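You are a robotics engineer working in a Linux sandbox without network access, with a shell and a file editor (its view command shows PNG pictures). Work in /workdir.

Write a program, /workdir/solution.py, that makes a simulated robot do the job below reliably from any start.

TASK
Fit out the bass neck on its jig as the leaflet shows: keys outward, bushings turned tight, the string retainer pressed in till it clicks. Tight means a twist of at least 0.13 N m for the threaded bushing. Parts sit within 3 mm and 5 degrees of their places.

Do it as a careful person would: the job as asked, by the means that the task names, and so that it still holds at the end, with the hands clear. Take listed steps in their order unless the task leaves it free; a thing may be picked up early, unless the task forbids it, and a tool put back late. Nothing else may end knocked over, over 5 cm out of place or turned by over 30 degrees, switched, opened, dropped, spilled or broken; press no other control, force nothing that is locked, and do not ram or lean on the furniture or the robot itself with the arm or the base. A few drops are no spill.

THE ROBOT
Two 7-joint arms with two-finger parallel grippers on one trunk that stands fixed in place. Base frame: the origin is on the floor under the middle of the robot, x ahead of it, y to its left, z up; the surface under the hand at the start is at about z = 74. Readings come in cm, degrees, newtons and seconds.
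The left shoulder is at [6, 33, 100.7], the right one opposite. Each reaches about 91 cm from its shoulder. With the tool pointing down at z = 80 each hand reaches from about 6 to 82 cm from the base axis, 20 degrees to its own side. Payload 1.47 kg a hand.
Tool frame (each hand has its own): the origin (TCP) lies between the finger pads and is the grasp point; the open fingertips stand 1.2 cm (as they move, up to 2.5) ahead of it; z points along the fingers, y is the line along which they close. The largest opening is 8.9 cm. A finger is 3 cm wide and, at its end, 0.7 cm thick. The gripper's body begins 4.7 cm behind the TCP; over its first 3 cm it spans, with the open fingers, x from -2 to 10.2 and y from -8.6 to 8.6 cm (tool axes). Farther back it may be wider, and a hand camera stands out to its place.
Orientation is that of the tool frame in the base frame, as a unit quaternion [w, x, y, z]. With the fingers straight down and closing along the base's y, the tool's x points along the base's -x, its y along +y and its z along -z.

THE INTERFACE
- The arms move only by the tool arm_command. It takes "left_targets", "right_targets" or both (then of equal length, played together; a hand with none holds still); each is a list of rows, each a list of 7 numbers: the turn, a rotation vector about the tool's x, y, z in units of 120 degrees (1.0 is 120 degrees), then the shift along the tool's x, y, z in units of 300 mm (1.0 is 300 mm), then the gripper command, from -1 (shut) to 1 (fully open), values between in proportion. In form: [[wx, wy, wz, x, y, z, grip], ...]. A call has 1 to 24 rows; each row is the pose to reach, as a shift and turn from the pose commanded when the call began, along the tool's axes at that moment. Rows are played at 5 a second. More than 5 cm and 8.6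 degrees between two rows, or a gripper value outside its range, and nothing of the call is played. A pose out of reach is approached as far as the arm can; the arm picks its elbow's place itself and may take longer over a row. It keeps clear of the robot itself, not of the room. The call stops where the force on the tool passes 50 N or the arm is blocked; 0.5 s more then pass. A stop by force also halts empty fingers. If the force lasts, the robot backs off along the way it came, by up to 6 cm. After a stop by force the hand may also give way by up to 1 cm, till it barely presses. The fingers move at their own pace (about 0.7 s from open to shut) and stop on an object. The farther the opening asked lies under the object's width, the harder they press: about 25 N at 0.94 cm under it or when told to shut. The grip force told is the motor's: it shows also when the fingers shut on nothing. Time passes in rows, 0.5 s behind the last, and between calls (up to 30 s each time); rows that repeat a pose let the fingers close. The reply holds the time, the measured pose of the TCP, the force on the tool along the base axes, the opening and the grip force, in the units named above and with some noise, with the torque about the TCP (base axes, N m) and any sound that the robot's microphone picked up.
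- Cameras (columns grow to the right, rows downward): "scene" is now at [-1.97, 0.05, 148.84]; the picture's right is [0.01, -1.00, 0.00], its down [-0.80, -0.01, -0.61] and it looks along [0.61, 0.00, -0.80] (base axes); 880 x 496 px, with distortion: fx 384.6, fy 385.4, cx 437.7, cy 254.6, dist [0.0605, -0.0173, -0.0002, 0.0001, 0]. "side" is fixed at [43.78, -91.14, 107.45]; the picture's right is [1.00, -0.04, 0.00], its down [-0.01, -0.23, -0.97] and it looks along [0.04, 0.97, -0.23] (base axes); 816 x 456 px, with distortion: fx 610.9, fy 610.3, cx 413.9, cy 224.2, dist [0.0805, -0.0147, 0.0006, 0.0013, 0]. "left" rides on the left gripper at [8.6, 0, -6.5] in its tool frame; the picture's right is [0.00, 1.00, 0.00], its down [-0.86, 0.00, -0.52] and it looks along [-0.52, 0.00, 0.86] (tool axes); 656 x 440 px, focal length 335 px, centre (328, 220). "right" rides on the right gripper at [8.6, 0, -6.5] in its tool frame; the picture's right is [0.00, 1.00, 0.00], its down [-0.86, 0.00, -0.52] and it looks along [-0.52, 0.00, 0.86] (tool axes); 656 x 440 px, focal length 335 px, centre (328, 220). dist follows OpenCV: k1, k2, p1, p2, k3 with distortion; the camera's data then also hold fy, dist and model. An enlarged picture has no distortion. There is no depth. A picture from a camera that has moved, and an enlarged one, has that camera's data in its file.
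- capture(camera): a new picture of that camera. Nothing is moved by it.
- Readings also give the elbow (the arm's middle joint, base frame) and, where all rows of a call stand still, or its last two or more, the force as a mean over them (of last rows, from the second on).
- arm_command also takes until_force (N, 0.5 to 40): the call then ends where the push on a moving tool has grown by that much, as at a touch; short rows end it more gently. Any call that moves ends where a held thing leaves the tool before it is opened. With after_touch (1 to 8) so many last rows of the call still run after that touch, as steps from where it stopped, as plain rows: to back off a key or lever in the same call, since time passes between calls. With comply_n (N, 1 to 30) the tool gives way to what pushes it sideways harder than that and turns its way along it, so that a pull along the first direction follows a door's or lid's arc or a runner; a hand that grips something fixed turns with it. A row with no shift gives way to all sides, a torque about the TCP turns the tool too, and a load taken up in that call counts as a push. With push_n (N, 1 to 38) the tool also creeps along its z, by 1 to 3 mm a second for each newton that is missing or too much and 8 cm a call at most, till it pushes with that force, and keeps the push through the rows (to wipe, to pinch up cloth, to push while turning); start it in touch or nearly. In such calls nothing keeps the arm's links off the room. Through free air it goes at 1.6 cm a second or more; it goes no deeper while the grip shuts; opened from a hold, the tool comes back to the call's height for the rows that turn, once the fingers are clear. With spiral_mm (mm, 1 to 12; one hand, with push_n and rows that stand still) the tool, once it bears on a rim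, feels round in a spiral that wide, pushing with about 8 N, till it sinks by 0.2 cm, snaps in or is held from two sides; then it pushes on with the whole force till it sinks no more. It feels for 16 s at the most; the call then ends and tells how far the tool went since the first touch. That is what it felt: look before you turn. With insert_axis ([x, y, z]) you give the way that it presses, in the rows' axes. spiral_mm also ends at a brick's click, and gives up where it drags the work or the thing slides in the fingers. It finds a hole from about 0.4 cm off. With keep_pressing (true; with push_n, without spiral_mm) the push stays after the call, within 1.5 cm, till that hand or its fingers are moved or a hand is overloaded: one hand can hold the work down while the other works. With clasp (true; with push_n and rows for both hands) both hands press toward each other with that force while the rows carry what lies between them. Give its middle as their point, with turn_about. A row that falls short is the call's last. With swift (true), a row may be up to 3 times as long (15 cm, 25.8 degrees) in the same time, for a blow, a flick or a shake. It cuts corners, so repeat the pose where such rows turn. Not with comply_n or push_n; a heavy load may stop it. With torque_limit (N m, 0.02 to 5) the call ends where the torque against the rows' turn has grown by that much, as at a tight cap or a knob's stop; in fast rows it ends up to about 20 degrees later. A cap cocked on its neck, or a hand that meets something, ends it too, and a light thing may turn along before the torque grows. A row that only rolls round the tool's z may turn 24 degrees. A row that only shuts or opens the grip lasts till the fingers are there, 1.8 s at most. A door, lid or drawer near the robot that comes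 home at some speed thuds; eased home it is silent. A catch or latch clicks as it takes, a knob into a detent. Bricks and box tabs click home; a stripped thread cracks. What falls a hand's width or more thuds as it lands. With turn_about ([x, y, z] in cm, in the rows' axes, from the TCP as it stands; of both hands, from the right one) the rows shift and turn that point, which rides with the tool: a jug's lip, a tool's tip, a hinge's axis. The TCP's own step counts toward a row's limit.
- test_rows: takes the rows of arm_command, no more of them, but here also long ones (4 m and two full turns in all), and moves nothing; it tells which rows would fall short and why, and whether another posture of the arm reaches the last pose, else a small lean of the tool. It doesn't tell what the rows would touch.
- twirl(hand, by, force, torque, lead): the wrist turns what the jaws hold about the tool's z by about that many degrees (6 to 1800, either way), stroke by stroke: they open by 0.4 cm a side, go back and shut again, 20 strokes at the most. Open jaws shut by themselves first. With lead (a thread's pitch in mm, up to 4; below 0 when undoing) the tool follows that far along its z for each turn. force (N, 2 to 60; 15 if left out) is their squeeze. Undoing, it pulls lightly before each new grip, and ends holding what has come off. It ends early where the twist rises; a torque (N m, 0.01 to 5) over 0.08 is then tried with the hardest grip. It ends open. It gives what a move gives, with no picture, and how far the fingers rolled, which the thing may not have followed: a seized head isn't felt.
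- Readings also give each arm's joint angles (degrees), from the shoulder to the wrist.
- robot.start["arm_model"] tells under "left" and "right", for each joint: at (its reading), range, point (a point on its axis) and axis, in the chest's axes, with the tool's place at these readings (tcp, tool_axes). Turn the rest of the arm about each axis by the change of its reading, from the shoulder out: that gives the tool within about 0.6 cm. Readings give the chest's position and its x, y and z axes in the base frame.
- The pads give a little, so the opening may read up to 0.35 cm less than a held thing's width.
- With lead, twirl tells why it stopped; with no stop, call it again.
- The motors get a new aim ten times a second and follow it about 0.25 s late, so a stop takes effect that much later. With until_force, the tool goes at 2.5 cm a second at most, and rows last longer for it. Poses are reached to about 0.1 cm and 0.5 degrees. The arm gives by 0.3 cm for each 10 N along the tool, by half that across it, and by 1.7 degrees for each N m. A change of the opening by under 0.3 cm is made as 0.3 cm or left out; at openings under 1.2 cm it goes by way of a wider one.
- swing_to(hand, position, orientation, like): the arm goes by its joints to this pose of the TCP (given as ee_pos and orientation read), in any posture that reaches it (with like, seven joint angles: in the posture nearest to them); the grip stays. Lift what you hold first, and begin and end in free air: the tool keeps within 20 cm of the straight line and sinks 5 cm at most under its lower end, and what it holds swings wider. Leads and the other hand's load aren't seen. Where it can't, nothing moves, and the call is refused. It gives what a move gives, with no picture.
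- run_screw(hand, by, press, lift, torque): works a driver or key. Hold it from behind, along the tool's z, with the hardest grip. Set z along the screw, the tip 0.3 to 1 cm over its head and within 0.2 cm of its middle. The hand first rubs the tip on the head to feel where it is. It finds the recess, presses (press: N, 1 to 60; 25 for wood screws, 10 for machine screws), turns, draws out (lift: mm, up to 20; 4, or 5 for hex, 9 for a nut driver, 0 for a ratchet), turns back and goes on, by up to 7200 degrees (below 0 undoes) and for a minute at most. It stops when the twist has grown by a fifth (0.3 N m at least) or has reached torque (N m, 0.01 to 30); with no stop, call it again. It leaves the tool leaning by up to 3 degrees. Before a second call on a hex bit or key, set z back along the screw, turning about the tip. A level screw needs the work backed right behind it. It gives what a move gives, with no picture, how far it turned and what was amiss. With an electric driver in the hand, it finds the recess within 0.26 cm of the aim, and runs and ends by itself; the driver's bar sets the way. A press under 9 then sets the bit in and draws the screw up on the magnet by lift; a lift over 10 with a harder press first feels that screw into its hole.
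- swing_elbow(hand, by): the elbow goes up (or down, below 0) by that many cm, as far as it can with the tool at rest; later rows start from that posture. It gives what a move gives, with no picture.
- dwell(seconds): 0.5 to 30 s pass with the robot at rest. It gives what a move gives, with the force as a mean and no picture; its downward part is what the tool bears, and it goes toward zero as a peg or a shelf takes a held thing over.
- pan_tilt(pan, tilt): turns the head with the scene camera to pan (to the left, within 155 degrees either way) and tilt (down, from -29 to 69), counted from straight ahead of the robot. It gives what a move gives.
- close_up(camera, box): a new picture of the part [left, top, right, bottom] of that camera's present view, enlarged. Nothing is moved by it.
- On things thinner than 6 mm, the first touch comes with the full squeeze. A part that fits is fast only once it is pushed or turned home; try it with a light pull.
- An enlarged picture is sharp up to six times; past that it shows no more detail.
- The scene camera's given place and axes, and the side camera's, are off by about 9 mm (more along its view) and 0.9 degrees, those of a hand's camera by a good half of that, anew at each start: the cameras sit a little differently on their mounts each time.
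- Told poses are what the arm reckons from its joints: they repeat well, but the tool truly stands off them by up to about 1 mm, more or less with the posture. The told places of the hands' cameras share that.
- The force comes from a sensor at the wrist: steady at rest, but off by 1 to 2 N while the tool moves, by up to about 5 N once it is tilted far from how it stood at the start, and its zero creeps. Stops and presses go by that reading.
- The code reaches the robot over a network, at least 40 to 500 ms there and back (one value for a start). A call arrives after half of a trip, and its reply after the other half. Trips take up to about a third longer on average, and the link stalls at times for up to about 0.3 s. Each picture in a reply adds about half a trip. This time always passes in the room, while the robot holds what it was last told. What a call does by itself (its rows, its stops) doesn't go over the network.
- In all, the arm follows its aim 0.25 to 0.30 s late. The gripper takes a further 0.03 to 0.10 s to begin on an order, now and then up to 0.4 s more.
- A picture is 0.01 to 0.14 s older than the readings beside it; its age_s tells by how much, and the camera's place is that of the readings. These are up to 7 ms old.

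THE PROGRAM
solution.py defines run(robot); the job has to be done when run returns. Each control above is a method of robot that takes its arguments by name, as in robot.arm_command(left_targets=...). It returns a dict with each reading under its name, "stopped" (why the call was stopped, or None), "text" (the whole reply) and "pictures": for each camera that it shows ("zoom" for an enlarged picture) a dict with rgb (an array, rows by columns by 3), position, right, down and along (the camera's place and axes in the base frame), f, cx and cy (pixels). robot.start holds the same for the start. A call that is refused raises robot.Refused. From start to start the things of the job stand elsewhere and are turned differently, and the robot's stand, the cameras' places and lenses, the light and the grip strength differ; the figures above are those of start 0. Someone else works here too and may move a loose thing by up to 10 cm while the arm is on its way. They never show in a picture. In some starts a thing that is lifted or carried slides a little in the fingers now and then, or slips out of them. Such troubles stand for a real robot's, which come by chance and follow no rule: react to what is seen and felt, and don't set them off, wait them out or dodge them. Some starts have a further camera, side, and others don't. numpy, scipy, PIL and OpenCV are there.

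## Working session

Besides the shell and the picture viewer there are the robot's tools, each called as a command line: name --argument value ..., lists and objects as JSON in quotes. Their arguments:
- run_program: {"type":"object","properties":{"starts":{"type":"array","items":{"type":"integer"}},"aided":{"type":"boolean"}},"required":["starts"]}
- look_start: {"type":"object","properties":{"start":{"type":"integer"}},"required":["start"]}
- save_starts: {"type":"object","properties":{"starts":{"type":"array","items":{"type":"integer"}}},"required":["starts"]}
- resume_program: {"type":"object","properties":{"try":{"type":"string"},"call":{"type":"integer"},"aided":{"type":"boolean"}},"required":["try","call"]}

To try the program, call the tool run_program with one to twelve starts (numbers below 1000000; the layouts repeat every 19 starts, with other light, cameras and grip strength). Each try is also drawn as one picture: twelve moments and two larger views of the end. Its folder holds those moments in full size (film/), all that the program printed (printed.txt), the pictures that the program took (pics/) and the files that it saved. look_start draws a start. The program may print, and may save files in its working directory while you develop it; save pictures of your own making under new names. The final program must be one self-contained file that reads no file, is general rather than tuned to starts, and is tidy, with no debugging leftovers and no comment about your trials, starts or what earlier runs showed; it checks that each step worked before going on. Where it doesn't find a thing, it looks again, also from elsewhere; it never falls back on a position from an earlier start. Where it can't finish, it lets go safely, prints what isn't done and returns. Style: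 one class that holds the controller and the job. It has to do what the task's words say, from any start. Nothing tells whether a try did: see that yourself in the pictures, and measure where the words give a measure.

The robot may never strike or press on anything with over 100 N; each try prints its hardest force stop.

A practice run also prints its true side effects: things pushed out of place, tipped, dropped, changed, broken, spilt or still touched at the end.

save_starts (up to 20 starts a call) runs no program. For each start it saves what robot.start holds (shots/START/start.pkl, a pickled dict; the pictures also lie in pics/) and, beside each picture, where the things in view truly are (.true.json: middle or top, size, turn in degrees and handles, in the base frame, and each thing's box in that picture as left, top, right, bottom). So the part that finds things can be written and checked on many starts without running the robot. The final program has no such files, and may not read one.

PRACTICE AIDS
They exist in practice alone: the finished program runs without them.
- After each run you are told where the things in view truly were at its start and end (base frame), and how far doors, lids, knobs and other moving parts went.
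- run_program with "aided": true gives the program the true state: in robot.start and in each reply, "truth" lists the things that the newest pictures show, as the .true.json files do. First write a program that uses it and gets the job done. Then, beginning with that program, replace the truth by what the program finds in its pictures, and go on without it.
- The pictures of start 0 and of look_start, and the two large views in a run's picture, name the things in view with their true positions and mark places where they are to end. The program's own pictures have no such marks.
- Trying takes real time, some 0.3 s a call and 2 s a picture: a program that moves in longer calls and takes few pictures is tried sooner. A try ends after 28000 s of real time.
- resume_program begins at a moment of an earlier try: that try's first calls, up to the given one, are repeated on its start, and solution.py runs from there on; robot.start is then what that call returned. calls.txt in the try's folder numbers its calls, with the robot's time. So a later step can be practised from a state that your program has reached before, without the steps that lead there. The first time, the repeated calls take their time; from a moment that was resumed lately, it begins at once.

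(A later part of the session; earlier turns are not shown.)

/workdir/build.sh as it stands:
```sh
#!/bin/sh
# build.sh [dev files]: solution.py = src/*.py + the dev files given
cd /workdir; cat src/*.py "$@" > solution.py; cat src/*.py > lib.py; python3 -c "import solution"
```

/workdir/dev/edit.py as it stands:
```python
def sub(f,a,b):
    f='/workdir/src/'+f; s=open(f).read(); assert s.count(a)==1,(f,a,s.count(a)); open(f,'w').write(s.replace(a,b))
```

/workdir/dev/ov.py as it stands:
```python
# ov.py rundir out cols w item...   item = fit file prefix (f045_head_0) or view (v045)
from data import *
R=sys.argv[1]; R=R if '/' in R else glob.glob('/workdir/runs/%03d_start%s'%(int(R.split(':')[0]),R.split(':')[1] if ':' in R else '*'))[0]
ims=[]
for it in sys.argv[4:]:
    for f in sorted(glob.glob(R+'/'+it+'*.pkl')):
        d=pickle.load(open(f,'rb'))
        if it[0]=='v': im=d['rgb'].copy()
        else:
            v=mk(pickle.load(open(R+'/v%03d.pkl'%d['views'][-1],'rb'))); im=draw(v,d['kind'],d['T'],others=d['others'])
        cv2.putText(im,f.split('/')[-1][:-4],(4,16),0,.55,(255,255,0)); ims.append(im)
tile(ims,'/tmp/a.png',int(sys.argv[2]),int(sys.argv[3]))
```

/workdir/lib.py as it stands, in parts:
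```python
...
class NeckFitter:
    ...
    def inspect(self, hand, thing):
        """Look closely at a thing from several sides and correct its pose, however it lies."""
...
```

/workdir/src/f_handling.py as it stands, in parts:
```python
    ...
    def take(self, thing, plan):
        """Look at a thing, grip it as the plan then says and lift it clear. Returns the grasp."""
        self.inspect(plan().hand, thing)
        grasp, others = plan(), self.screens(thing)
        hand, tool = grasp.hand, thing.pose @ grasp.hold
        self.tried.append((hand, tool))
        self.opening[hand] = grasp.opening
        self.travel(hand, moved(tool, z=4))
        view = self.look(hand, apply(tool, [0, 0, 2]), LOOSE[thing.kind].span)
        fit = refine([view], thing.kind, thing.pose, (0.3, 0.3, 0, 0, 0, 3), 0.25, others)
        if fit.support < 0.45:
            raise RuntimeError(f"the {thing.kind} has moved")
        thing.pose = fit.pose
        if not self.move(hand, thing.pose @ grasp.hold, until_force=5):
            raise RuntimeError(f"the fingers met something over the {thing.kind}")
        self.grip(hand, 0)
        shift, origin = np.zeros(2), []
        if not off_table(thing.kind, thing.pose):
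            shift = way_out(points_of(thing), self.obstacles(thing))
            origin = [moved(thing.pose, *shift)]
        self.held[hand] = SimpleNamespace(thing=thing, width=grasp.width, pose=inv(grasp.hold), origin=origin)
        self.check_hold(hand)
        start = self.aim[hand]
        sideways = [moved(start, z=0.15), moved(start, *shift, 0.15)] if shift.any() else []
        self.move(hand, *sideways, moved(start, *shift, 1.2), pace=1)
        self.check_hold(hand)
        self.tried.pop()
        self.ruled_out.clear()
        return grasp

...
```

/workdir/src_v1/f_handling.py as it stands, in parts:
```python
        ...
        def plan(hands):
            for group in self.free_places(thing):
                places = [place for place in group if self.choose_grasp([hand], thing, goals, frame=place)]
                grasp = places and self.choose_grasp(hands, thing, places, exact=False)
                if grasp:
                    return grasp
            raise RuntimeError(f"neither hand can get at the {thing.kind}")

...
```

View /tmp/a.png

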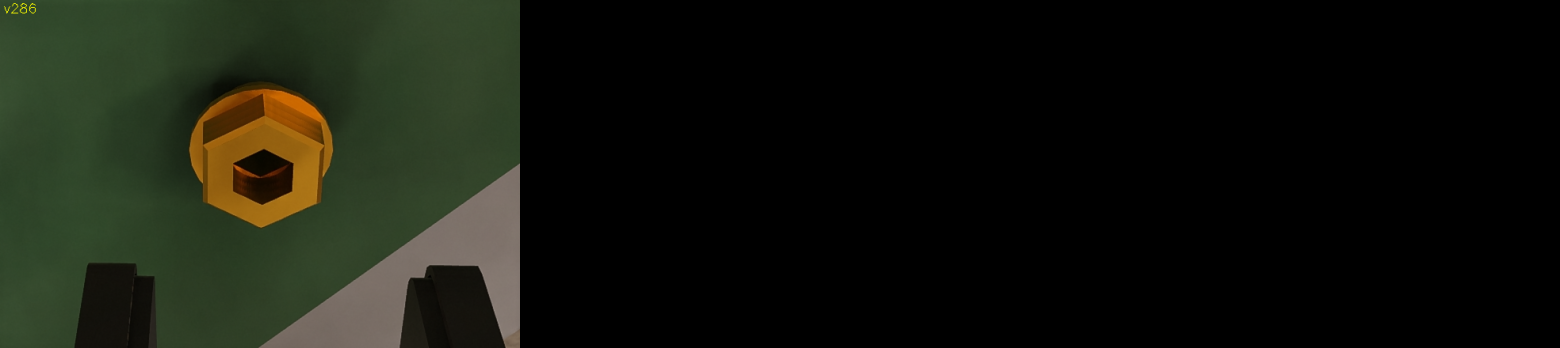

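```bash
cd /workdir/dev && cat > e.py <<'EOF'
from edit import sub
sub('f_handling.py','''        self.inspect(plan().hand, thing)
''','''        hand = "left"
        with suppress(RuntimeError):
            hand = plan().hand
        self.inspect(hand, thing)
''')
EOF
python3 e.py && cd .. && cat > dev/s1.py <<'EOF'
SEED = 200
def SCHEDULE(s):
    d = dict(bushing=(2, (.5, 1)), nut=(1, (.4, 1)), retainer=(1 + s % 2, (.4, 1)))
    if s % 2: d['neck'] = (1, (.4, 1))
    return d
SKIP = ()
AGAIN = 100
EOF
./build.sh dev/log.py dev/s1.py dev/x_drop.py
```

```text
(no output)
```

run_program --starts '[1,6,8,11,15,16]' --aided true

```text
start 1: the program ran to its end; ended at 2575 s after 954 calls; force stops 0; side effects: none; picture: runs/026_start1/film.png
truly, at the start (base frame, cm): machine head middle [54.5, 28.4, 76.4], turned 121.0 degrees; machine head middle [46.9, 13.3, 76.4], turned 82.0 degrees; machine head middle [53.3, 1.8, 76.4], turned -98.0 degrees; machine head middle [44.2, 2.0, 76.4], turned 81.0 degrees; bass neck middle [78.3, -3.8, 75.0], turned -98.0 degrees; bone nut middle [68.6, -13.7, 74.6], turned -3.0 degrees; threaded bushing middle [54.5, -28.1, 74.8], turned -57.0 degrees; threaded bushing middle [67.6, -28.6, 74.8], turned 3.0 degrees; threaded bushing middle [45.0, -10.9, 74.8], turned -85.0 degrees; threaded bushing middle [54.8, -13.6, 74.8], turned -106.0 degrees; string retainer middle [41.5, -31.0, 74.8], turned -127.0 degrees; bushing board middle [48.3, -27.5, 74.9], turned -90.0 degrees; power lead middle [52.5, -51.2, 74.2]; power plug middle [63.7, -49.1, 74.5], turned 90.0 degrees; power plug middle [63.7, -53.3, 74.5], turned 90.0 degrees; patch lead middle [52.3, -59.7, 74.3]
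truly, at the end (base frame, cm): machine head middle [56.7, 8.6, 77.6], turned -91.0 degrees; machine head middle [65.9, 13.5, 77.6], turned 89.0 degrees; machine head middle [56.7, 13.6, 77.6], turned -91.0 degrees; machine head middle [65.9, 8.5, 77.6], turned 89.0 degrees; bass neck middle [61.4, -7.2, 77.6], turned -90.0 degrees; bone nut middle [61.5, 3.8, 78.7], turned -90.0 degrees; threaded bushing middle [58.8, 13.5, 78.0], turned 12.0 degrees; threaded bushing middle [58.8, 8.5, 78.0], turned 14.0 degrees; threaded bushing middle [63.8, 8.5, 78.0], turned 74.0 degrees; threaded bushing middle [63.8, 13.5, 78.0], turned -108.0 degrees; string retainer middle [61.3, 6.1, 78.1], turned 15.0 degrees; burnt valve middle [50.8, 49.0, 79.2], turned -90.0 degrees; valve holder middle [50.8, 49.0, 74.9], turned -90.0 degrees; power lead middle [52.5, -51.2, 74.2]; bushing board middle [48.3, -27.5, 74.9], turned -90.0 degrees; patch lead middle [52.3, -59.7, 74.3]
real 2149s the bushing|bushing 4: the bushing is not properly in the fingers|nut: the nut is not properly in the fingers|nut: the nut did not go in|nut: the nut is not properly in the fingers|nut: the nut is not properly in the fingers|nut: the nut is not properly in the fingers|retainer: the retainer is not properly in the fingers|retainer: the retainer is not properly in the fingers|The neck is fitted out.

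start 6: the program ran to its end; ended at 2418 s after 843 calls; force stops 0; side effects: none; picture: runs/026_start6/film.png
truly, at the start (base frame, cm): machine head middle [39.8, 15.6, 76.4], turned 24.0 degrees; machine head middle [47.5, 23.6, 76.4], turned -69.0 degrees; machine head middle [44.8, 31.4, 76.4], turned -106.0 degrees; machine head middle [48.6, -7.2, 76.4], turned 128.0 degrees; bass neck middle [74.7, -3.5, 75.0], turned -85.0 degrees; bone nut middle [37.7, -26.1, 74.6], turned -132.0 degrees; threaded bushing middle [43.0, -1.1, 74.8], turned -83.0 degrees; threaded bushing middle [36.1, -38.3, 74.8], turned -58.0 degrees; threaded bushing middle [40.8, -9.1, 74.8], turned 153.0 degrees; threaded bushing middle [48.6, 4.5, 74.8], turned -39.0 degrees; string retainer middle [63.7, -24.4, 74.8], turned -166.0 degrees; bushing board middle [43.3, -27.5, 74.9], turned -90.0 degrees; burnt valve middle [45.8, 49.0, 79.2], turned -90.0 degrees; valve holder middle [45.8, 49.0, 74.9], turned -90.0 degrees
truly, at the end (base frame, cm): machine head middle [51.7, 13.5, 77.6], turned -90.0 degrees; machine head middle [60.9, 8.5, 77.6], turned 89.0 degrees; machine head middle [51.7, 8.5, 77.6], turned -90.0 degrees; machine head middle [60.9, 13.5, 77.6], turned 89.0 degrees; bass neck middle [56.4, -7.2, 77.6], turned -90.0 degrees; bone nut middle [37.7, -26.1, 74.6], turned -132.0 degrees; threaded bushing middle [40.9, 2.9, 75.0], turned -48.0 degrees; threaded bushing middle [36.1, -38.3, 74.8], turned -58.0 degrees; threaded bushing middle [58.8, 8.5, 78.0], turned 134.0 degrees; threaded bushing middle [58.8, 13.5, 78.0], turned -47.0 degrees; string retainer middle [63.7, -24.4, 74.8], turned -166.0 degrees; burnt valve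 middle [45.8, 49.0, 79.2], turned -90.0 degrees; valve holder middle [45.8, 49.0, 74.9], turned -90.0 degrees; power lead middle [47.5, -51.2, 74.2]; bushing board middle [43.3, -27.5, 74.9], turned -90.0 degrees; patch lead middle [47.3, -59.7, 74.3]
real 2706s g 3: neither hand can get at the bushing|bushing 3: neither hand can get at the bushing|bushing 3: neither hand can get at the bushing|bushing 3: no bushing was found|bushing 3: no bushing was found|bushing 3: no bushing was found|bushing 3: the bushing is not where it was seen|bushing 3: the bushing is not where it was seen|Not done: bushing 3, tightening 3, bushing 4, tightening 4, nut, retainer

start 8: the program ran to its end; ended at 1620 s after 531 calls; force stops 0; side effects: none; picture: runs/026_start8/film.png
truly, at the start (base frame, cm): machine head middle [29.3, 39.5, 76.4], turned 32.0 degrees; machine head middle [27.4, 20.3, 76.4], turned 39.0 degrees; machine head middle [41.6, 26.5, 76.4], turned 71.0 degrees; machine head middle [22.4, -27.3, 76.4], turned 11.0 degrees; bass neck middle [58.6, 9.9, 75.0], turned -85.0 degrees; bone nut middle [47.8, 12.1, 74.6], turned 134.0 degrees; threaded bushing middle [26.5, 7.3, 74.8], turned -16.0 degrees; threaded bushing middle [33.0, 7.4, 74.8], turned -143.0 degrees; threaded bushing middle [34.1, -8.7, 74.8], turned 144.0 degrees; threaded bushing middle [35.4, -28.7, 74.8], turned 38.0 degrees; string retainer middle [51.5, -25.6, 74.8], turned -94.0 degrees; bushing board middle [28.3, -22.5, 74.9], turned -90.0 degrees; scrap tray middle [45.3, 50.5, 75.5], turned -90.0 degrees; burnt valve middle [30.8, 54.0, 79.2], turned -90.0 degrees; valve holder middle [30.8, 54.0, 74.9], turned -90.0 degrees
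truly, at the end (base frame, cm): machine head middle [36.7, 18.6, 77.6], turned -91.0 degrees; machine head middle [45.9, 13.5, 77.6], turned 90.0 degrees; machine head middle [45.9, 18.5, 77.6], turned 89.0 degrees; machine head middle [36.7, 13.6, 77.6], turned -91.0 degrees; bass neck middle [41.4, -2.3, 77.6], turned -90.0 degrees; bone nut middle [41.4, 8.8, 78.7], turned 90.0 degrees; threaded bushing middle [43.8, 13.5, 78.0], turned -168.0 degrees; threaded bushing middle [43.8, 18.5, 78.0], turned -167.0 degrees; threaded bushing middle [38.8, 18.5, 78.0], turned 131.0 degrees; threaded bushing middle [38.8, 13.5, 78.0], turned 73.0 degrees; string retainer middle [41.3, 11.1, 78.1], turned 162.0 degrees; burnt valve middle [30.8, 54.0, 79.2], turned -90.0 degrees; power lead middle [32.5, -46.2, 74.2]; valve holder middle [30.8, 54.0, 74.9], turned -90.0 degrees; patch lead middle [32.3, -54.7, 74.3]; power plug middle [43.7, -44.1, 74.5], turned 90.0 degrees
real 1853s head 3: the head has moved|head 3: the head is not properly in the fingers|bushing 2: the bushing is not properly in the fingers|nut: the nut is not properly in the fingers|retainer: the retainer is not properly in the fingers|The neck is fitted out.

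start 11: the program ran to its end; ended at 2696 s after 788 calls; force stops 0; side effects: none; picture: runs/026_start11/film.png
truly, at the start (base frame, cm): machine head middle [66.1, 29.6, 76.4], turned 31.0 degrees; machine head middle [57.0, 35.6, 76.4], turned 161.0 degrees; machine head middle [49.1, 33.0, 76.4], turned -70.0 degrees; machine head middle [51.4, 8.2, 76.4], turned 134.0 degrees; bass neck middle [78.3, -4.2, 75.0], turned 83.0 degrees; bone nut middle [43.4, 17.5, 74.6], turned -69.0 degrees; threaded bushing middle [54.1, -11.2, 74.8], turned 115.0 degrees; threaded bushing middle [42.7, -28.1, 74.8], turned 12.0 degrees; threaded bushing middle [68.2, 1.1, 74.8], turned 85.0 degrees; threaded bushing middle [66.4, -31.8, 74.8], turned -163.0 degrees; string retainer middle [43.1, -8.0, 74.8], turned 133.0 degrees; bushing board middle [48.3, -22.5, 74.9], turned -90.0 degrees; burnt valve middle [50.8, 54.0, 79.2], turned -90.0 degrees; scrap tray middle [65.3, 50.5, 75.5], turned -90.0 degrees; valve holder middle [50.8, 54.0, 74.9], turned -90.0 degrees; power lead middle [52.5, -46.2, 74.2]
truly, at the end (base frame, cm): machine head middle [65.9, 18.5, 77.6], turned 90.0 degrees; machine head middle [56.7, 13.5, 77.6], turned -90.0 degrees; machine head middle [56.7, 18.6, 77.6], turned -91.0 degrees; machine head middle [65.9, 13.5, 77.6], turned 90.0 degrees; bass neck middle [61.4, -2.3, 77.6], turned -90.0 degrees; bone nut middle [54.0, 12.4, 76.9], turned -82.0 degrees; threaded bushing middle [63.8, 13.5, 78.0], turned 134.0 degrees; threaded bushing middle [58.8, 18.5, 78.0], turned 73.0 degrees; threaded bushing middle [63.8, 18.5, 78.0], turned 75.0 degrees; threaded bushing middle [58.8, 13.5, 78.0], turned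 -105.0 degrees; string retainer middle [43.1, -8.0, 74.8], turned 133.0 degrees; burnt valve middle [50.8, 54.0, 79.2], turned -90.0 degrees; valve holder middle [50.8, 54.0, 74.9], turned -90.0 degrees; power lead middle [52.5, -46.2, 74.2]; patch lead middle [52.3, -54.8, 74.3]; power lead middle [52.5, -63.4, 74.2]
real 2577s ingers|nut: the nut is not properly in the fingers|nut: neither hand can get at the nut|nut: neither hand can get at the nut|nut: neither hand can get at the nut|nut: the nut has moved|nut: neither hand can get at the nut|nut: the nut is not properly in the fingers|nut: neither hand can get at the nut|nut: neither hand can get at the nut|nut: neither hand can get at the nut|Not done: nut, retainer

start 15: the program ran to its end; ended at 2539 s after 871 calls; force stops 0; side effects: none; picture: runs/026_start15/film.png
truly, at the start (base frame, cm): machine head middle [40.4, 22.5, 76.4], turned 82.0 degrees; machine head middle [37.2, 14.2, 76.4], turned 147.0 degrees; machine head middle [35.7, -1.3, 76.4], turned 108.0 degrees; machine head middle [38.8, 32.7, 76.4], turned 14.0 degrees; bass neck middle [66.1, 2.1, 75.0], turned 103.0 degrees; bone nut middle [43.3, 0.3, 74.6], turned -54.0 degrees; threaded bushing middle [43.7, -23.2, 74.8], turned -125.0 degrees; threaded bushing middle [43.4, -36.6, 74.8], turned 177.0 degrees; threaded bushing middle [40.4, -9.1, 74.8], turned 45.0 degrees; threaded bushing middle [44.3, -13.5, 74.8], turned 132.0 degrees; string retainer middle [45.8, -9.5, 74.8], turned 156.0 degrees; bushing board middle [38.3, -27.5, 74.9], turned -90.0 degrees
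truly, at the end (base frame, cm): machine head middle [55.9, 13.5, 77.6], turned 89.0 degrees; machine head middle [46.7, 8.5, 77.6], turned -90.0 degrees; machine head middle [55.9, 8.5, 77.6], turned 89.0 degrees; machine head middle [46.7, 13.5, 77.6], turned -90.0 degrees; bass neck middle [51.4, -7.2, 77.6], turned -90.0 degrees; bone nut middle [51.3, 3.8, 78.7], turned -90.0 degrees; threaded bushing middle [48.8, 13.5, 78.0], turned -108.0 degrees; threaded bushing middle [48.8, 8.5, 78.0], turned -105.0 degrees; threaded bushing middle [53.8, 13.5, 78.0], turned 71.0 degrees; threaded bushing middle [53.8, 8.5, 78.0], turned -108.0 degrees; string retainer middle [51.3, 6.1, 78.1], turned -106.0 degrees; burnt valve middle [40.8, 49.0, 79.2], turned -90.0 degrees; valve holder middle [40.8, 49.0, 74.9], turned -90.0 degrees; power lead middle [42.5, -51.2, 74.2]; patch lead middle [42.3, -59.7, 74.3]; bushing board middle [38.3, -27.5, 74.9], turned -90.0 degrees
real 2942s gers|neck: a head is out of its seat|bushing 2: the bushing is not properly in the fingers|nut: the nut is not properly in the fingers|nut: the nut is not properly in the fingers|retainer: the retainer is not where it was seen|retainer: the retainer is not properly in the fingers|retainer: the retainer is not where it was seen|retainer: the retainer is not where it was seen|The neck is fitted out.

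start 16: the program ran to its end; ended at 1999 s after 762 calls; force stops 0; side effects: none; picture: runs/026_start16/film.png
truly, at the start (base frame, cm): machine head middle [48.4, 30.3, 76.4], turned -43.0 degrees; machine head middle [47.4, 7.3, 76.4], turned -15.0 degrees; machine head middle [41.2, -4.8, 76.4], turned -12.0 degrees; machine head middle [39.7, 3.1, 76.4], turned 70.0 degrees; bass neck middle [71.3, -3.0, 75.0], turned -94.0 degrees; bone nut middle [62.3, -33.9, 74.6], turned 73.0 degrees; threaded bushing middle [43.3, -12.5, 74.8], turned 116.0 degrees; threaded bushing middle [47.6, -13.1, 74.8], turned 105.0 degrees; threaded bushing middle [48.5, -0.1, 74.8], turned 19.0 degrees; threaded bushing middle [52.1, -40.3, 74.8], turned -109.0 degrees; string retainer middle [49.8, -34.6, 74.8], turned 56.0 degrees; bushing board middle [43.3, -27.5, 74.9], turned -90.0 degrees; power plug middle [58.7, -49.1, 74.5], turned 90.0 degrees; power plug middle [58.7, -53.3, 74.5], turned 90.0 degrees; power lead middle [47.5, -51.2, 74.2]; patch plug middle [59.4, -57.7, 74.6], turned 90.0 degrees
truly, at the end (base frame, cm): machine head middle [51.7, 13.5, 77.6], turned -90.0 degrees; machine head middle [60.9, 13.5, 77.6], turned 89.0 degrees; machine head middle [51.7, 8.5, 77.6], turned -91.0 degrees; machine head middle [60.9, 8.4, 77.6], turned 89.0 degrees; bass neck middle [56.3, -7.3, 77.6], turned -90.0 degrees; bone nut middle [56.3, 3.8, 78.7], turned 90.0 degrees; threaded bushing middle [53.8, 13.5, 78.0], turned 133.0 degrees; threaded bushing middle [58.8, 8.5, 78.0], turned 132.0 degrees; threaded bushing middle [58.8, 13.5, 78.0], turned 12.0 degrees; threaded bushing middle [53.8, 8.5, 78.0], turned -107.0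 degrees; string retainer middle [56.3, 6.1, 78.1], turned -15.0 degrees; burnt valve middle [45.8, 49.0, 79.2], turned -90.0 degrees; valve holder middle [45.8, 49.0, 74.9], turned -90.0 degrees; power lead middle [47.5, -51.2, 74.2]; bushing board middle [43.3, -27.5, 74.9], turned -90.0 degrees; patch lead middle [47.3, -59.8, 74.3]
real 1920s head 3: the head has moved|bushing 2: the bushing is not properly in the fingers|bushing 2: the bushing did not go in|nut: the nut is not properly in the fingers|nut: neither hand can get at the nut|retainer: the retainer is not properly in the fingers|retainer: the retainer is not properly in the fingers|The neck is fitted out.
```

```bash
cd /workdir && for s in 1 6 8 11 15 16; do echo "--- $s"; grep -v "^#\|^==\|^   [a-z-]\|^    " runs/026_start$s/log.txt | sed 's/\(DROPPED [a-z]* at [^]]*]\).*/\1/' | cut -c1-90 | uniq -c | awk '{$1=$1};1' | tr '\n' ';'; echo; grep -c "left the tool" runs/026_start$s/log.txt; done
```

```text
--- 1
1 SLID [-0.06 0.04 0.15] [ 0.06 -2.93 -0.24];1 DROPPED neck at [61.21 -9.68 88.89];1 neck: the neck is not properly in the fingers;1 DROPPED bushing at [63.8 8.43 87.51];1 bushing 2: the bushing is not properly in the fingers;1 bushing 4: neither hand can get at the bushing;1 bushing 4: the bushing is not properly in the fingers;1 DROPPED nut at [59. 3.3 86.1];1 nut: the nut is not properly in the fingers;1 nut: the nut did not go in;3 nut: the nut is not properly in the fingers;1 DROPPED retainer at [59.3 5.26 87.05];2 retainer: the retainer is not properly in the fingers;1 The neck is fitted out.;
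5
--- 6
1 head 1: the head has slipped in the fingers;1 head 1: the head is not properly in the fingers;1 head 3: the head has moved;1 SLID [-0.17 0.1 -0.1 ] [ 0.2 0.1 -0.08];1 DROPPED bushing at [58.82 8.43 87.39];1 bushing 2: the bushing is not properly in the fingers;1 bushing 2: the bushing is not where it was seen;2 bushing 3: the bushing is not where it was seen;3 bushing 3: neither hand can get at the bushing;3 bushing 3: no bushing was found;2 bushing 3: the bushing is not where it was seen;1 Not done: bushing 3, tightening 3, bushing 4, tightening 4, nut, retainer;
1
--- 8
1 head 3: the head has moved;1 head 3: the head is not properly in the fingers;1 DROPPED bushing at [43.77 13.52 87.49];1 bushing 2: the bushing is not properly in the fingers;1 DROPPED nut at [41.3 8.8 86.27];1 nut: the nut is not properly in the fingers;1 DROPPED retainer at [ 48.55 -17.86 82.89];1 retainer: the retainer is not properly in the fingers;1 The neck is fitted out.;
2
--- 11
1 DROPPED neck at [55.5 -2.6 88.96];1 neck: the neck is not properly in the fingers;1 bushing 2: the bushing has moved;1 DROPPED bushing at [62.77 11.44 86.81];1 bushing 2: the bushing is not properly in the fingers;1 DROPPED nut at [57.28 10.77 86.23];1 nut: the nut is not properly in the fingers;3 nut: neither hand can get at the nut;1 nut: the nut has moved;1 nut: neither hand can get at the nut;1 nut: the nut is not properly in the fingers;3 nut: neither hand can get at the nut;1 Not done: nut, retainer;
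0
--- 15
1 head 2: the head has moved;1 head 2: the head is not properly in the fingers;1 SLID [-0.18 -0.01 0.24] [ 0.29 -3.56 0.22];1 SLID [-0. 0.03 -0.21] [ 0.24 -0.66 -0.06];1 DROPPED neck at [46.33 -6.37 88.64];1 neck: the neck is not properly in the fingers;1 neck: a head is out of its seat;1 SLID [ 0.07 -0.07 -0.23] [ 0.55 -1.02 1.39];1 SLID [ 0.19 0.16 -0.09] [-0.07 -0.47 -0.38];1 DROPPED bushing at [53.86 8.45 87.5 ];1 bushing 2: the bushing is not properly in the fingers;1 nut: the nut is not properly in the fingers;1 DROPPED nut at [47.24 1.99 85.76];1 nut: the nut is not properly in the fingers;1 retainer: the retainer is not where it was seen;1 DROPPED retainer at [51.41 6.09 85.79];1 retainer: the retainer is not properly in the fingers;2 retainer: the retainer is not where it was seen;1 SLID [-0.01 -0. -0.01] [ 0.28 -5.92 -1.69];1 The neck is fitted out.;
2
--- 16
1 head 3: the head has moved;1 SLID [-0.23 0.01 0.3 ] [ 0.36 -5.68 -0.02];1 DROPPED bushing at [58.88 8.46 87.52];1 bushing 2: the bushing is not properly in the fingers;1 bushing 2: the bushing did not go in;1 DROPPED nut at [56.32 3.8 85.91];1 nut: the nut is not properly in the fingers;1 nut: neither hand can get at the nut;1 DROPPED retainer at [ 49.65 -18.4 83.11];2 retainer: the retainer is not properly in the fingers;1 The neck is fitted out.;
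1
```

```bash
cd /workdir && ./lg 26:1 "== fit_nut" 150 | grep -v "fit_loosely\|things\|fit spot" | head -120
```

```text
== fit_nut () call 500
 plan nut move right w 0.6 o 1.8 lean 0 roll 0 to [46.24 1.04 74. ] tilt 0 0.4s
#501 1592s call2<move l n=3 [58.81 8.49 88.07] yaw 44.4 tilt 0.9 w 2.64 F [0.4, -0.1, 0.7] 
 best inspect nut [504, 506] sup 0.99 ev 37 [ 68.67 -13.68 74. ] yaw -3.0 tilt 0 d [ 0.04 -0.01 0 0. 0 -0.22]
 plan nut move right w 0.6 o 1.8 lean 0 roll 0 to [46.24 1.04 74. ] tilt 0 0.6s
#508 1606s call2<move r n=3 [ 68.69 -13.8 81.31] yaw -93.2 tilt 0.1 w 1.80 F [-0.1, 0.4, -0.8] 
 fit take nut [509] sup 0.97 ev 21 [ 68.77 -13.65 74. ] yaw -3.3 tilt 0 d [ 0.1 0.03 0 0. 0 -0.27]
#510 1609s call2<move r n=3 {'uf': 5} [ 68.77 -13.7 77.31] yaw -93.2 tilt 0.1 w 1.80 F [-0.3, 0.2, -0.7] 
#511 1611s call2<grip r n=2 [ 68.81 -13.69 77.33] yaw -93.2 tilt 0.1 w 0.63 F [0.0, 0.3, -0.6] 
#512 1612s call2<move r n=3 [ 68.82 -13.68 78.52] yaw -93.2 tilt 0.1 w 0.63 F [0.0, 0.2, -0.8] 
#513 1616s call2<move r n=14 [46.24 1.02 78.96] yaw -90.0 tilt 0.2 w 0.63 F [-0.1, 0.2, -0.6] 
#514 1617s call2<move r n=2 [46.28 1.04 78.67] yaw -90.0 tilt 0.2 w 0.60 F [0.0, 0.1, -0.8] 
#515 1620s call2<move r n=9 {'uf': 4} [46.32 1.05 77.3 ] yaw -90.0 tilt 0.2 w 0.60 F [-0.3, -0.1, 0.2] r9 TOUCH
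 -> lower 0.072
#516 1621s call2<grip r n=2 [46.32 1.06 77.29] yaw -90.0 tilt 0.2 w 1.59 F [-0.2, 0.2, -0.5] 
#517 1623s call2<move r n=4 [46.23 1.08 87.99] yaw -90.0 tilt 0.2 w 1.59 F [-0.1, 0.5, -0.9] 
 plan nut fit left w 0.6 o 1.8 lean 0 roll 0 to [61.25 3.78 78.08] tilt 0 0.1s
 best inspect nut [520, 522] sup 1.00 ev 31 [46.14 1.03 74. ] yaw -0.1 tilt 0 d [-0.1 -0.01 0 0. 0 -0.09]
 plan nut fit left w 0.6 o 1.8 lean 0 roll 0 to [61.25 3.78 78.08] tilt 0 0.0s
#524 1637s call2<move l n=3 [46.16 1.02 81.24] yaw 90.0 tilt 0.2 w 1.83 F [0.7, 0.0, 0.7] 
 fit take nut [525] sup 0.96 ev 16 [46.12 1.03 74. ] yaw -0.1 tilt 0 d [-0.03 0.01 0 0. 0 0.03]
#526 1640s call2<move l n=3 {'uf': 5} [46.16 1.03 77.23] yaw 90.0 tilt 0.2 w 1.83 F [0.6, 0.2, 1.0] 
#527 1642s call2<grip l n=2 [46.15 1.03 77.24] yaw 90.0 tilt 0.4 w 0.60 F [0.4, 0.4, 0.9] 
#528 1643s call2<move l n=3 [46.15 1.01 78.43] yaw 90.0 tilt 0.4 w 0.60 F [0.3, 0.1, 0.5] 
#529 1646s call2<move l n=12 [59. 3.27 83.18] yaw 165.9 tilt 0.0 w 2.19 F [0.7, 0.1, 1.3] 
#530 1648s call2<move l n=2 [59.01 3.31 86.13] yaw 165.6 tilt 0.0 w 2.19 F [0.6, 0.0, 0.9] 
#531 1649s call2<move l n=2 [59. 3.3 86.1] yaw 165.6 tilt 0.0 w 0.00 F [0.6, 0.2, 0.7] 
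 DROPPED nut at [59. 3.3 86.1] [('bone n', [49.8, 4.1, 74.3], -66.0, 90)]
nut: the nut is not properly in the fingers
#532 1651s call2<grip l n=2 [59. 3.3 86.1] yaw 165.6 tilt 0.0 w 0.99 F [0.6, 0.2, 0.3] 
#533 1653s call2<move l n=2 [58.94 3.27 88.02] yaw 165.6 tilt 0.0 w 0.99 F [0.7, 0.1, 1.0] 
== fit_nut () call 533
== survey () call 533
 plan nut fit left w 0.6 o 1.8 lean 0 roll 0 to [61.25 3.78 78.08] tilt 0 0.1s
 best inspect nut [547, 549] sup 0.97 ev 28 [50. 3.59 74.3 ] yaw 115.6 tilt 90 d [-0.58 0 0.3 0.04 90. -0.04]
 plan nut give right w 4.4 o 5.4 lean 0 roll 0 to [50. 3.59 74.3 ] tilt 90 0.0s
#552 1702s call2<move r n=3 [49.75 4.16 80.41] yaw 115.4 tilt 0.2 w 5.40 F [0.0, 0.1, -0.9] 
 fit take nut [553] sup 0.83 ev 11 [49.98 3.51 74.3 ] yaw 115.6 tilt 90 d [ 0 0.05 -0.07 -0.06 0 0. ]
#554 1705s call2<move r n=2 {'uf': 5} [49.75 4.07 76.43] yaw 115.4 tilt 0.4 w 5.40 F [-0.2, 0.1, -0.9] 
#555 1707s call2<grip r n=2 [49.76 4.08 76.46] yaw 115.4 tilt 0.4 w 4.41 F [-0.3, 0.0, -0.8] 
#556 1708s call2<move r n=3 [49.77 4.06 77.67] yaw 115.4 tilt 0.4 w 4.41 F [0.0, 0.3, -0.9] 
#557 1711s call2<move r n=7 [51.02 0.52 85.19] yaw 115.4 tilt 0.4 w 4.41 F [-0.1, 0.4, -1.0] 
#558 1714s call2<move r n=14 [51.28 -1.06 84.96] yaw 89.9 tilt 45.2 w 4.41 F [-0.2, 0.2, -0.8] 
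#559 1716s call2<grip l n=2 [ 32.1 44.95 102.06] yaw 119.9 tilt 0.3 w 2.40 F [0.5, 0.5, 1.0] 
#560 1718s call2<swing<hand_over swing l n=0 [51.4 5.1 92.37] yaw -179.9 tilt 45.0 w 2.40 F [3.4, 1.1, 0.3] 
#562 1720s call2<move l n=3 [51.21 4.1 87.03] yaw 179.7 tilt 44.6 w 2.40 F [3.5, 1.3, 0.5] 
 best hand_over nut [561, 563] sup 0.69 ev 10 [51.2 0.06 83.04] yaw 90.4 tilt 44 d [ 0 0.08 0.04 -0.33 -0.76 0.3 ]
#564 1723s call2<move l n=2 {'uf': 4} [51.21 2.36 85.4 ] yaw -179.8 tilt 44.1 w 2.40 F [3.8, 1.2, 0.5] 
#565 1724s call2<grip l n=2 [51.21 2.36 85.39] yaw -179.6 tilt 44.1 w 0.60 F [3.6, 1.0, 0.7] 
#566 1726s call2<grip r n=2 [51.28 -1.05 84.96] yaw 89.9 tilt 45.1 w 6.39 F [0.0, 0.3, -0.8] 
#567 1727s call2<move r n=3 [51.28 -5.31 89.15] yaw 89.9 tilt 45.1 w 6.39 F [0.0, 0.5, -0.6] 
 fit sight_held nut [569] sup 0.71 ev 4 [51.39 0.09 83.1 ] yaw 89.9 tilt 44 d [ 0.16 0.04 0 0 0 0.78]
 best sight_held nut [569] sup 0.64 ev 2 [51.16 -0.05 82.94] yaw 88.5 tilt 43 d [-0.08 0.03 0.2 0.58 -1.87 0.92]
#570 1735s call2<move l n=10 [61.13 3.87 82.96] yaw -179.2 tilt 0.1 w 0.60 F [0.6, 0.3, 0.8] 
 fit sight_held nut [571] sup 0.78 ev 4 [61.22 3.84 79.73] yaw 89.8 tilt 0 d [-0.07 -0.01 0 0 0 0.2 ]
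 best sight_held nut [571] sup 0.78 ev 5 [61.35 3.83 79.88] yaw 90.0 tilt 1 d [ 0.06 0 -0.15 -0.39 1.06 0.04]
 fit insert neck [571] sup 0.83 ev 25 [61.3 11.05 76.6 ] yaw -89.9 tilt 0 d [-0.05 0.03 0 0. 0 0.28]
#572 1736s call2<move l n=2 [61.29 3.82 82.22] yaw -178.7 tilt 0.1 w 0.60 F [0.7, -0.1, 0.3] 
#573 1738s call2<move l n=7 {'uf': 4} [61.28 3.84 81.99] yaw -178.7 tilt 0.1 w 0.60 F [0.7, 0.3, 2.0] r4 TOUCH
 -> lower 0.682
#574 1739s call2<move l n=2 [61.25 3.86 82.68] yaw -178.7 tilt 0.1 w 0.60 F [0.6, 0.3, 0.7] 
 fit sight_held nut [575] sup 0.80 ev 5 [61.32 3.83 79.45] yaw 90.2 tilt 0 d [-0.02 0 0 0. 0 0.09]
 best sight_held nut [575] sup 0.81 ev 5 [61.49 3.82 79.62] yaw 90.6 tilt 1 d [ 0.15 0.02 -0.17 -0.34 1.16 -0.29]
 fit insert neck [575] sup 0.82 ev 23 [61.29 11.04 76.6 ] yaw -89.9 tilt 0 d [-0.04 0.02 0 0. 0 0.28]
#576 1741s call2<move l n=2 [61.23 3.84 82.22] yaw -178.7 tilt 0.1 w 0.60 F [0.6, -0.1, 0.8] 
#577 1743s call2<move l n=7 {'uf': 4} [61.23 3.85 81.98] yaw -178.7 tilt 0.1 w 0.60 F [0.8, -0.1, 0.8] r3 TOUCH
 -> lower 0.672
#578 1744s call2<move l n=2 [61.21 3.85 82.71] yaw -178.7 tilt 0.1 w 0.60 F [1.0, 0.1, 0.5] 
 fit sight_held nut [579] sup 0.74 ev 4 [61.3 3.83 79.48] yaw 90.0 tilt 0 d [ 0.02 -0.01 0 0 0 0.19]
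 best sight_held nut [579] sup 0.71 ev 4 [61.46 3.79 79.67] yaw 90.9 tilt 1 d [ 0.18 0.04 -0.18 -0.48 1.16 -0.68]
 fit insert neck [579] sup 0.79 ev 22 [61.27 11.02 76.6 ] yaw -89.9 tilt 0 d [-0.02 0 0. 0 0. 0.28]
#580 1746s call2<move l n=2 [61.14 3.82 82.29] yaw -178.7 tilt 0.1 w 0.60 F [0.7, 0.2, 0.8] 
#581 1747s call2<move l n=7 {'uf': 4} [61.17 3.83 81.99] yaw -178.7 tilt 0.2 w 0.60 F [0.3, 0.4, 1.1] r4 TOUCH
 -> lower 0.682
#582 1748s call2<move l n=2 [61.16 3.83 82.64] yaw -178.7 tilt 0.3 w 0.60 F [0.9, 0.2, 1.1] 
 fit sight_held nut [583] sup 0.81 ev 5 [61.22 3.81 79.41] yaw 89.9 tilt 0 d [-0.01 0 0 0 0 0.12]
 best sight_held nut [583] sup 0.78 ev 5 [61.34 3.79 79.52] yaw 90.4 tilt 1 d [ 0.12 0.02 -0.11 -0.46 1.37 -0.41]
 fit insert neck [583] sup 0.82 ev 24 [61.31 11.03 76.6 ] yaw -89.9 tilt 0 d [-0.03 0.04 0 0. 0 0.22]
#584 1750s call2<move l n=2 [61.29 3.86 82.24] yaw -178.7 tilt 0.3 w 0.60 F [0.9, 0.0, 0.7] 
#585 1752s call2<move l n=7 {'uf': 4} [61.38 3.82 82. ] yaw -178.7 tilt 0.3 w 0.60 F [0.6, 0.3, 1.3] r4 TOUCH
 -> lower 0.692
#586 1753s call2<move l n=2 [61.35 3.85 82.6 ] yaw -178.7 tilt 0.3 w 0.60 F [0.9, 0.0, 0.7] 
 fit sight_held nut [587] sup 0.81 ev 5 [61.41 3.84 79.37] yaw 89.7 tilt 0 d [ 0 -0.01 0 0 0 0.18]
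 best sight_held nut [587] sup 0.79 ev 5 [61.54 3.81 79.48] yaw 90.4 tilt 1 d [ 0.13 0.03 -0.11 -0.37 1.48 -0.54]
 fit insert neck [587] sup 0.78 ev 20 [61.31 11.04 76.6 ] yaw -89.9 tilt 0 d [-0.04 0.04 0 0. 0 0.24]
#588 1755s call2<move l n=2 [61.28 3.85 82.21] yaw -178.2 tilt 0.2 w 0.60 F [0.6, 0.6, 0.8] 
#589 1757s call2<move l n=7 {'uf': 4} [61.34 3.84 81.99] yaw -178.2 tilt 0.2 w 0.60 F [0.5, 0.5, 1.7] r4 TOUCH
 -> lower 0.682
#590 1758s call2<move l n=2 [61.29 3.84 82.63] yaw -178.2 tilt 0.2 w 0.60 F [0.6, 0.2, 0.7] 
 fit sight_held nut [591] sup 0.82 ev 5 [61.37 3.83 79.4 ] yaw 90.1 tilt 0 d [-0.01 0 0 0. 0 0.09]
 best sight_held nut [591] sup 0.78 ev 5 [61.5 3.8 79.52] yaw 90.8 tilt 2 d [ 0.13 0.03 -0.12 -0.4 1.31 -0.63]
 fit insert neck [591] sup 0.81 ev 22 [61.31 11.05 76.6 ] yaw -89.9 tilt 0 d [-0.05 0.04 0 0. 0 0.23]
#592 1760s call2<move l n=2 [61.19 3.8 82.21] yaw -178.2 tilt 0.2 w 0.60 F [0.8, 0.1, 1.1] 
#593 1761s call2<move l n=7 {'uf': 4} [61.28 3.78 81.99] yaw -178.2 tilt 0.4 w 0.60 F [0.3, 0.5, 1.7] r4 TOUCH
 -> lower 0.682
#594 1763s call2<move l n=2 [61.23 3.77 82.61] yaw -178.2 tilt 0.3 w 0.60 F [0.5, 0.1, 0.8] 
 fit sight_held nut [595] sup 0.80 ev 4 [61.29 3.76 79.38] yaw 90.1 tilt 0 d [ 0 0 0 0 0. 0.04]
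 best sight_held nut [595] sup 0.78 ev 5 [61.46 3.73 79.56] yaw 90.9 tilt 1 d [ 0.17 0.04 -0.18 -0.36 1.18 -0.81]
 fit insert neck [595] sup 0.80 ev 22 [61.29 11.02 76.6 ] yaw -89.9 tilt 0 d [-0.02 0.02 0 0. 0 0.21]
#596 1764s call2<move l n=2 [61.15 3.79 82.23] yaw -178.2 tilt 0.2 w 0.60 F [0.6, 0.2, 0.9] 
#597 1766s call2<move l n=7 {'uf': 4} [61.19 3.77 82.01] yaw -178.2 tilt 0.2 w 0.60 F [0.6, 0.1, 1.0] r3 TOUCH
 -> lower 0.702
#598 1767s call2<move l n=2 [61.17 3.78 82.62] yaw -178.2 tilt 0.3 w 0.60 F [0.6, 0.4, 0.9] 
 fit sight_held nut [599] sup 0.78 ev 4 [61.23 3.77 79.39] yaw 90.1 tilt 0 d [0 0 0. 0 0 -0.03]
 best sight_held nut [599] sup 0.78 ev 5 [61.4 3.74 79.55] yaw 91.0 tilt 1 d [ 0.16 0.04 -0.16 -0.37 1.41 -0.91]
 fit insert neck [599] sup 0.80 ev 23 [61.3 11.03 76.6 ] yaw -89.9 tilt 0 d [-0.03 0.03 0 0. 0 0.24]
#600 1769s call2<move l n=2 [61.17 3.79 82.21] yaw -178.2 tilt 0.3 w 0.60 F [0.9, 0.1, 0.8] 
#601 1771s call2<move l n=7 {'uf': 4} [61.24 3.77 82. ] yaw -178.2 tilt 0.2 w 0.60 F [0.1, 0.0, 1.5] r4 TOUCH
 -> lower 0.692
#602 1772s call2<move l n=2 [61.2 3.82 82.62] yaw -178.2 tilt 0.3 w 0.60 F [1.0, 0.1, 0.9] 
 fit sight_held nut [603] sup 0.80 ev 4 [61.25 3.81 79.39] yaw 90.1 tilt 0 d [-0.01 0 0. 0 0 0.02]
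 best sight_held nut [603] sup 0.79 ev 5 [61.42 3.78 79.55] yaw 90.8 tilt 1 d [ 0.16 0.04 -0.16 -0.4 1.09 -0.71]
 fit insert neck [603] sup 0.82 ev 24 [61.3 11.03 76.6 ] yaw -89.9 tilt 0 d [-0.03 0.04 0 0. 0 0.26]
#604 1774s call2<move l n=2 [61.22 3.93 82.26] yaw -178.2 tilt 0.5 w 0.60 F [0.5, 0.1, 0.4] 
#605 1775s call2<move l n=7 {'uf': 4} [61.25 3.9 82.01] yaw -178.2 tilt 0.5 w 0.60 F [0.5, 0.4, 1.3] r3 TOUCH
 -> lower 0.702
#606 1776s call2<move l n=2 [61.26 3.92 82.64] yaw -178.2 tilt 0.5 w 0.60 F [0.9, 0.4, 0.4] 
 fit sight_held nut [607] sup 0.79 ev 4 [61.32 3.94 79.41] yaw 90.0 tilt 0 d [ 0.01 0 0 0 0. 0.02]
 best sight_held nut [607] sup 0.74 ev 4 [61.49 3.9 79.59] yaw 90.9 tilt 1 d [ 0.17 0.04 -0.18 -0.47 0.95 -0.87]
 fit insert neck [607] sup 0.80 ev 23 [61.31 11.03 76.6 ] yaw -89.9 tilt 0 d [-0.03 0.04 0 0. 0 0.25]
```

```bash
cd /workdir && for f in runs/01[6-7]_*/log.txt runs/02[1-6]_*/log.txt; do python3 - $f <<'EOF'
import sys,re
L=open(sys.argv[1]).read()
for part in L.split('== fit_nut')[1:]:
    part=part.split('== fit_retainer')[0]
    s=re.findall(r'fit sight_held nut \[\d+\] sup (\S+) ev (\S+) .* d \[(.*)\]',part)
    lo=re.findall(r'-> lower (\S+)',part)
    if s: print(sys.argv[1][5:-8],'ev',s[0][1],'yaw d',[float(x[2].split()[-1]) for x in s[:4]],'y',[float(x[2].split()[1]) for x in s[:3]],'n',len(s),lo[-1:], 'HO' if 'hand_over' in part else '')
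EOF
done; cd dev; python3 ov.py 26:1 3 520 f569_nut_0 f571_nut_0 f599_nut_0
```

```text
017_start11 ev 8 yaw d [0.67] y [-0.03] n 1 ['-0.028'] 
017_start12 ev 8 yaw d [-0.46] y [0.02] n 1 ['0.032'] 
017_start13 ev 7 yaw d [-0.62] y [0.02] n 1 ['0.022'] 
017_start14 ev 7 yaw d [0.92] y [0.05] n 1 ['0.022'] 
017_start15 ev 7 yaw d [-0.0] y [0.05] n 1 ['0.052'] 
017_start16 ev 7 yaw d [0.08] y [0.01] n 1 ['0.012'] 
017_start18 ev 7 yaw d [0.41] y [0.02] n 1 ['0.032'] 
022_start0 ev 2 yaw d [-0.4, -0.25, -0.04, 0.0] y [0.01, 0.0, 0.0] n 5 ['0.131'] HO
022_start14 ev 8 yaw d [0.16] y [0.0] n 1 ['0.032'] 
022_start18 ev 2 yaw d [0.39] y [-0.04] n 1 ['0.041'] 
026_start1 ev 4 yaw d [0.78, 0.2, 0.09, 0.19] y [0.04, -0.01, -0.0] n 17 ['0.072'] HO
026_start1 ev 6 yaw d [0.97] y [0.02] n 1 [] HO
026_start1 ev 8 yaw d [0.3, 0.15] y [0.03, -0.0] n 2 ['-0.038'] HO
026_start15 ev 7 yaw d [-0.52] y [0.03] n 1 ['0.012'] 
026_start16 ev 7 yaw d [0.54, 0.31, 0.11, -0.11] y [0.02, -0.01, -0.0] n 4 ['0.122'] HO
026_start8 ev 6 yaw d [0.65] y [0.03] n 1 ['0.022'] 
```

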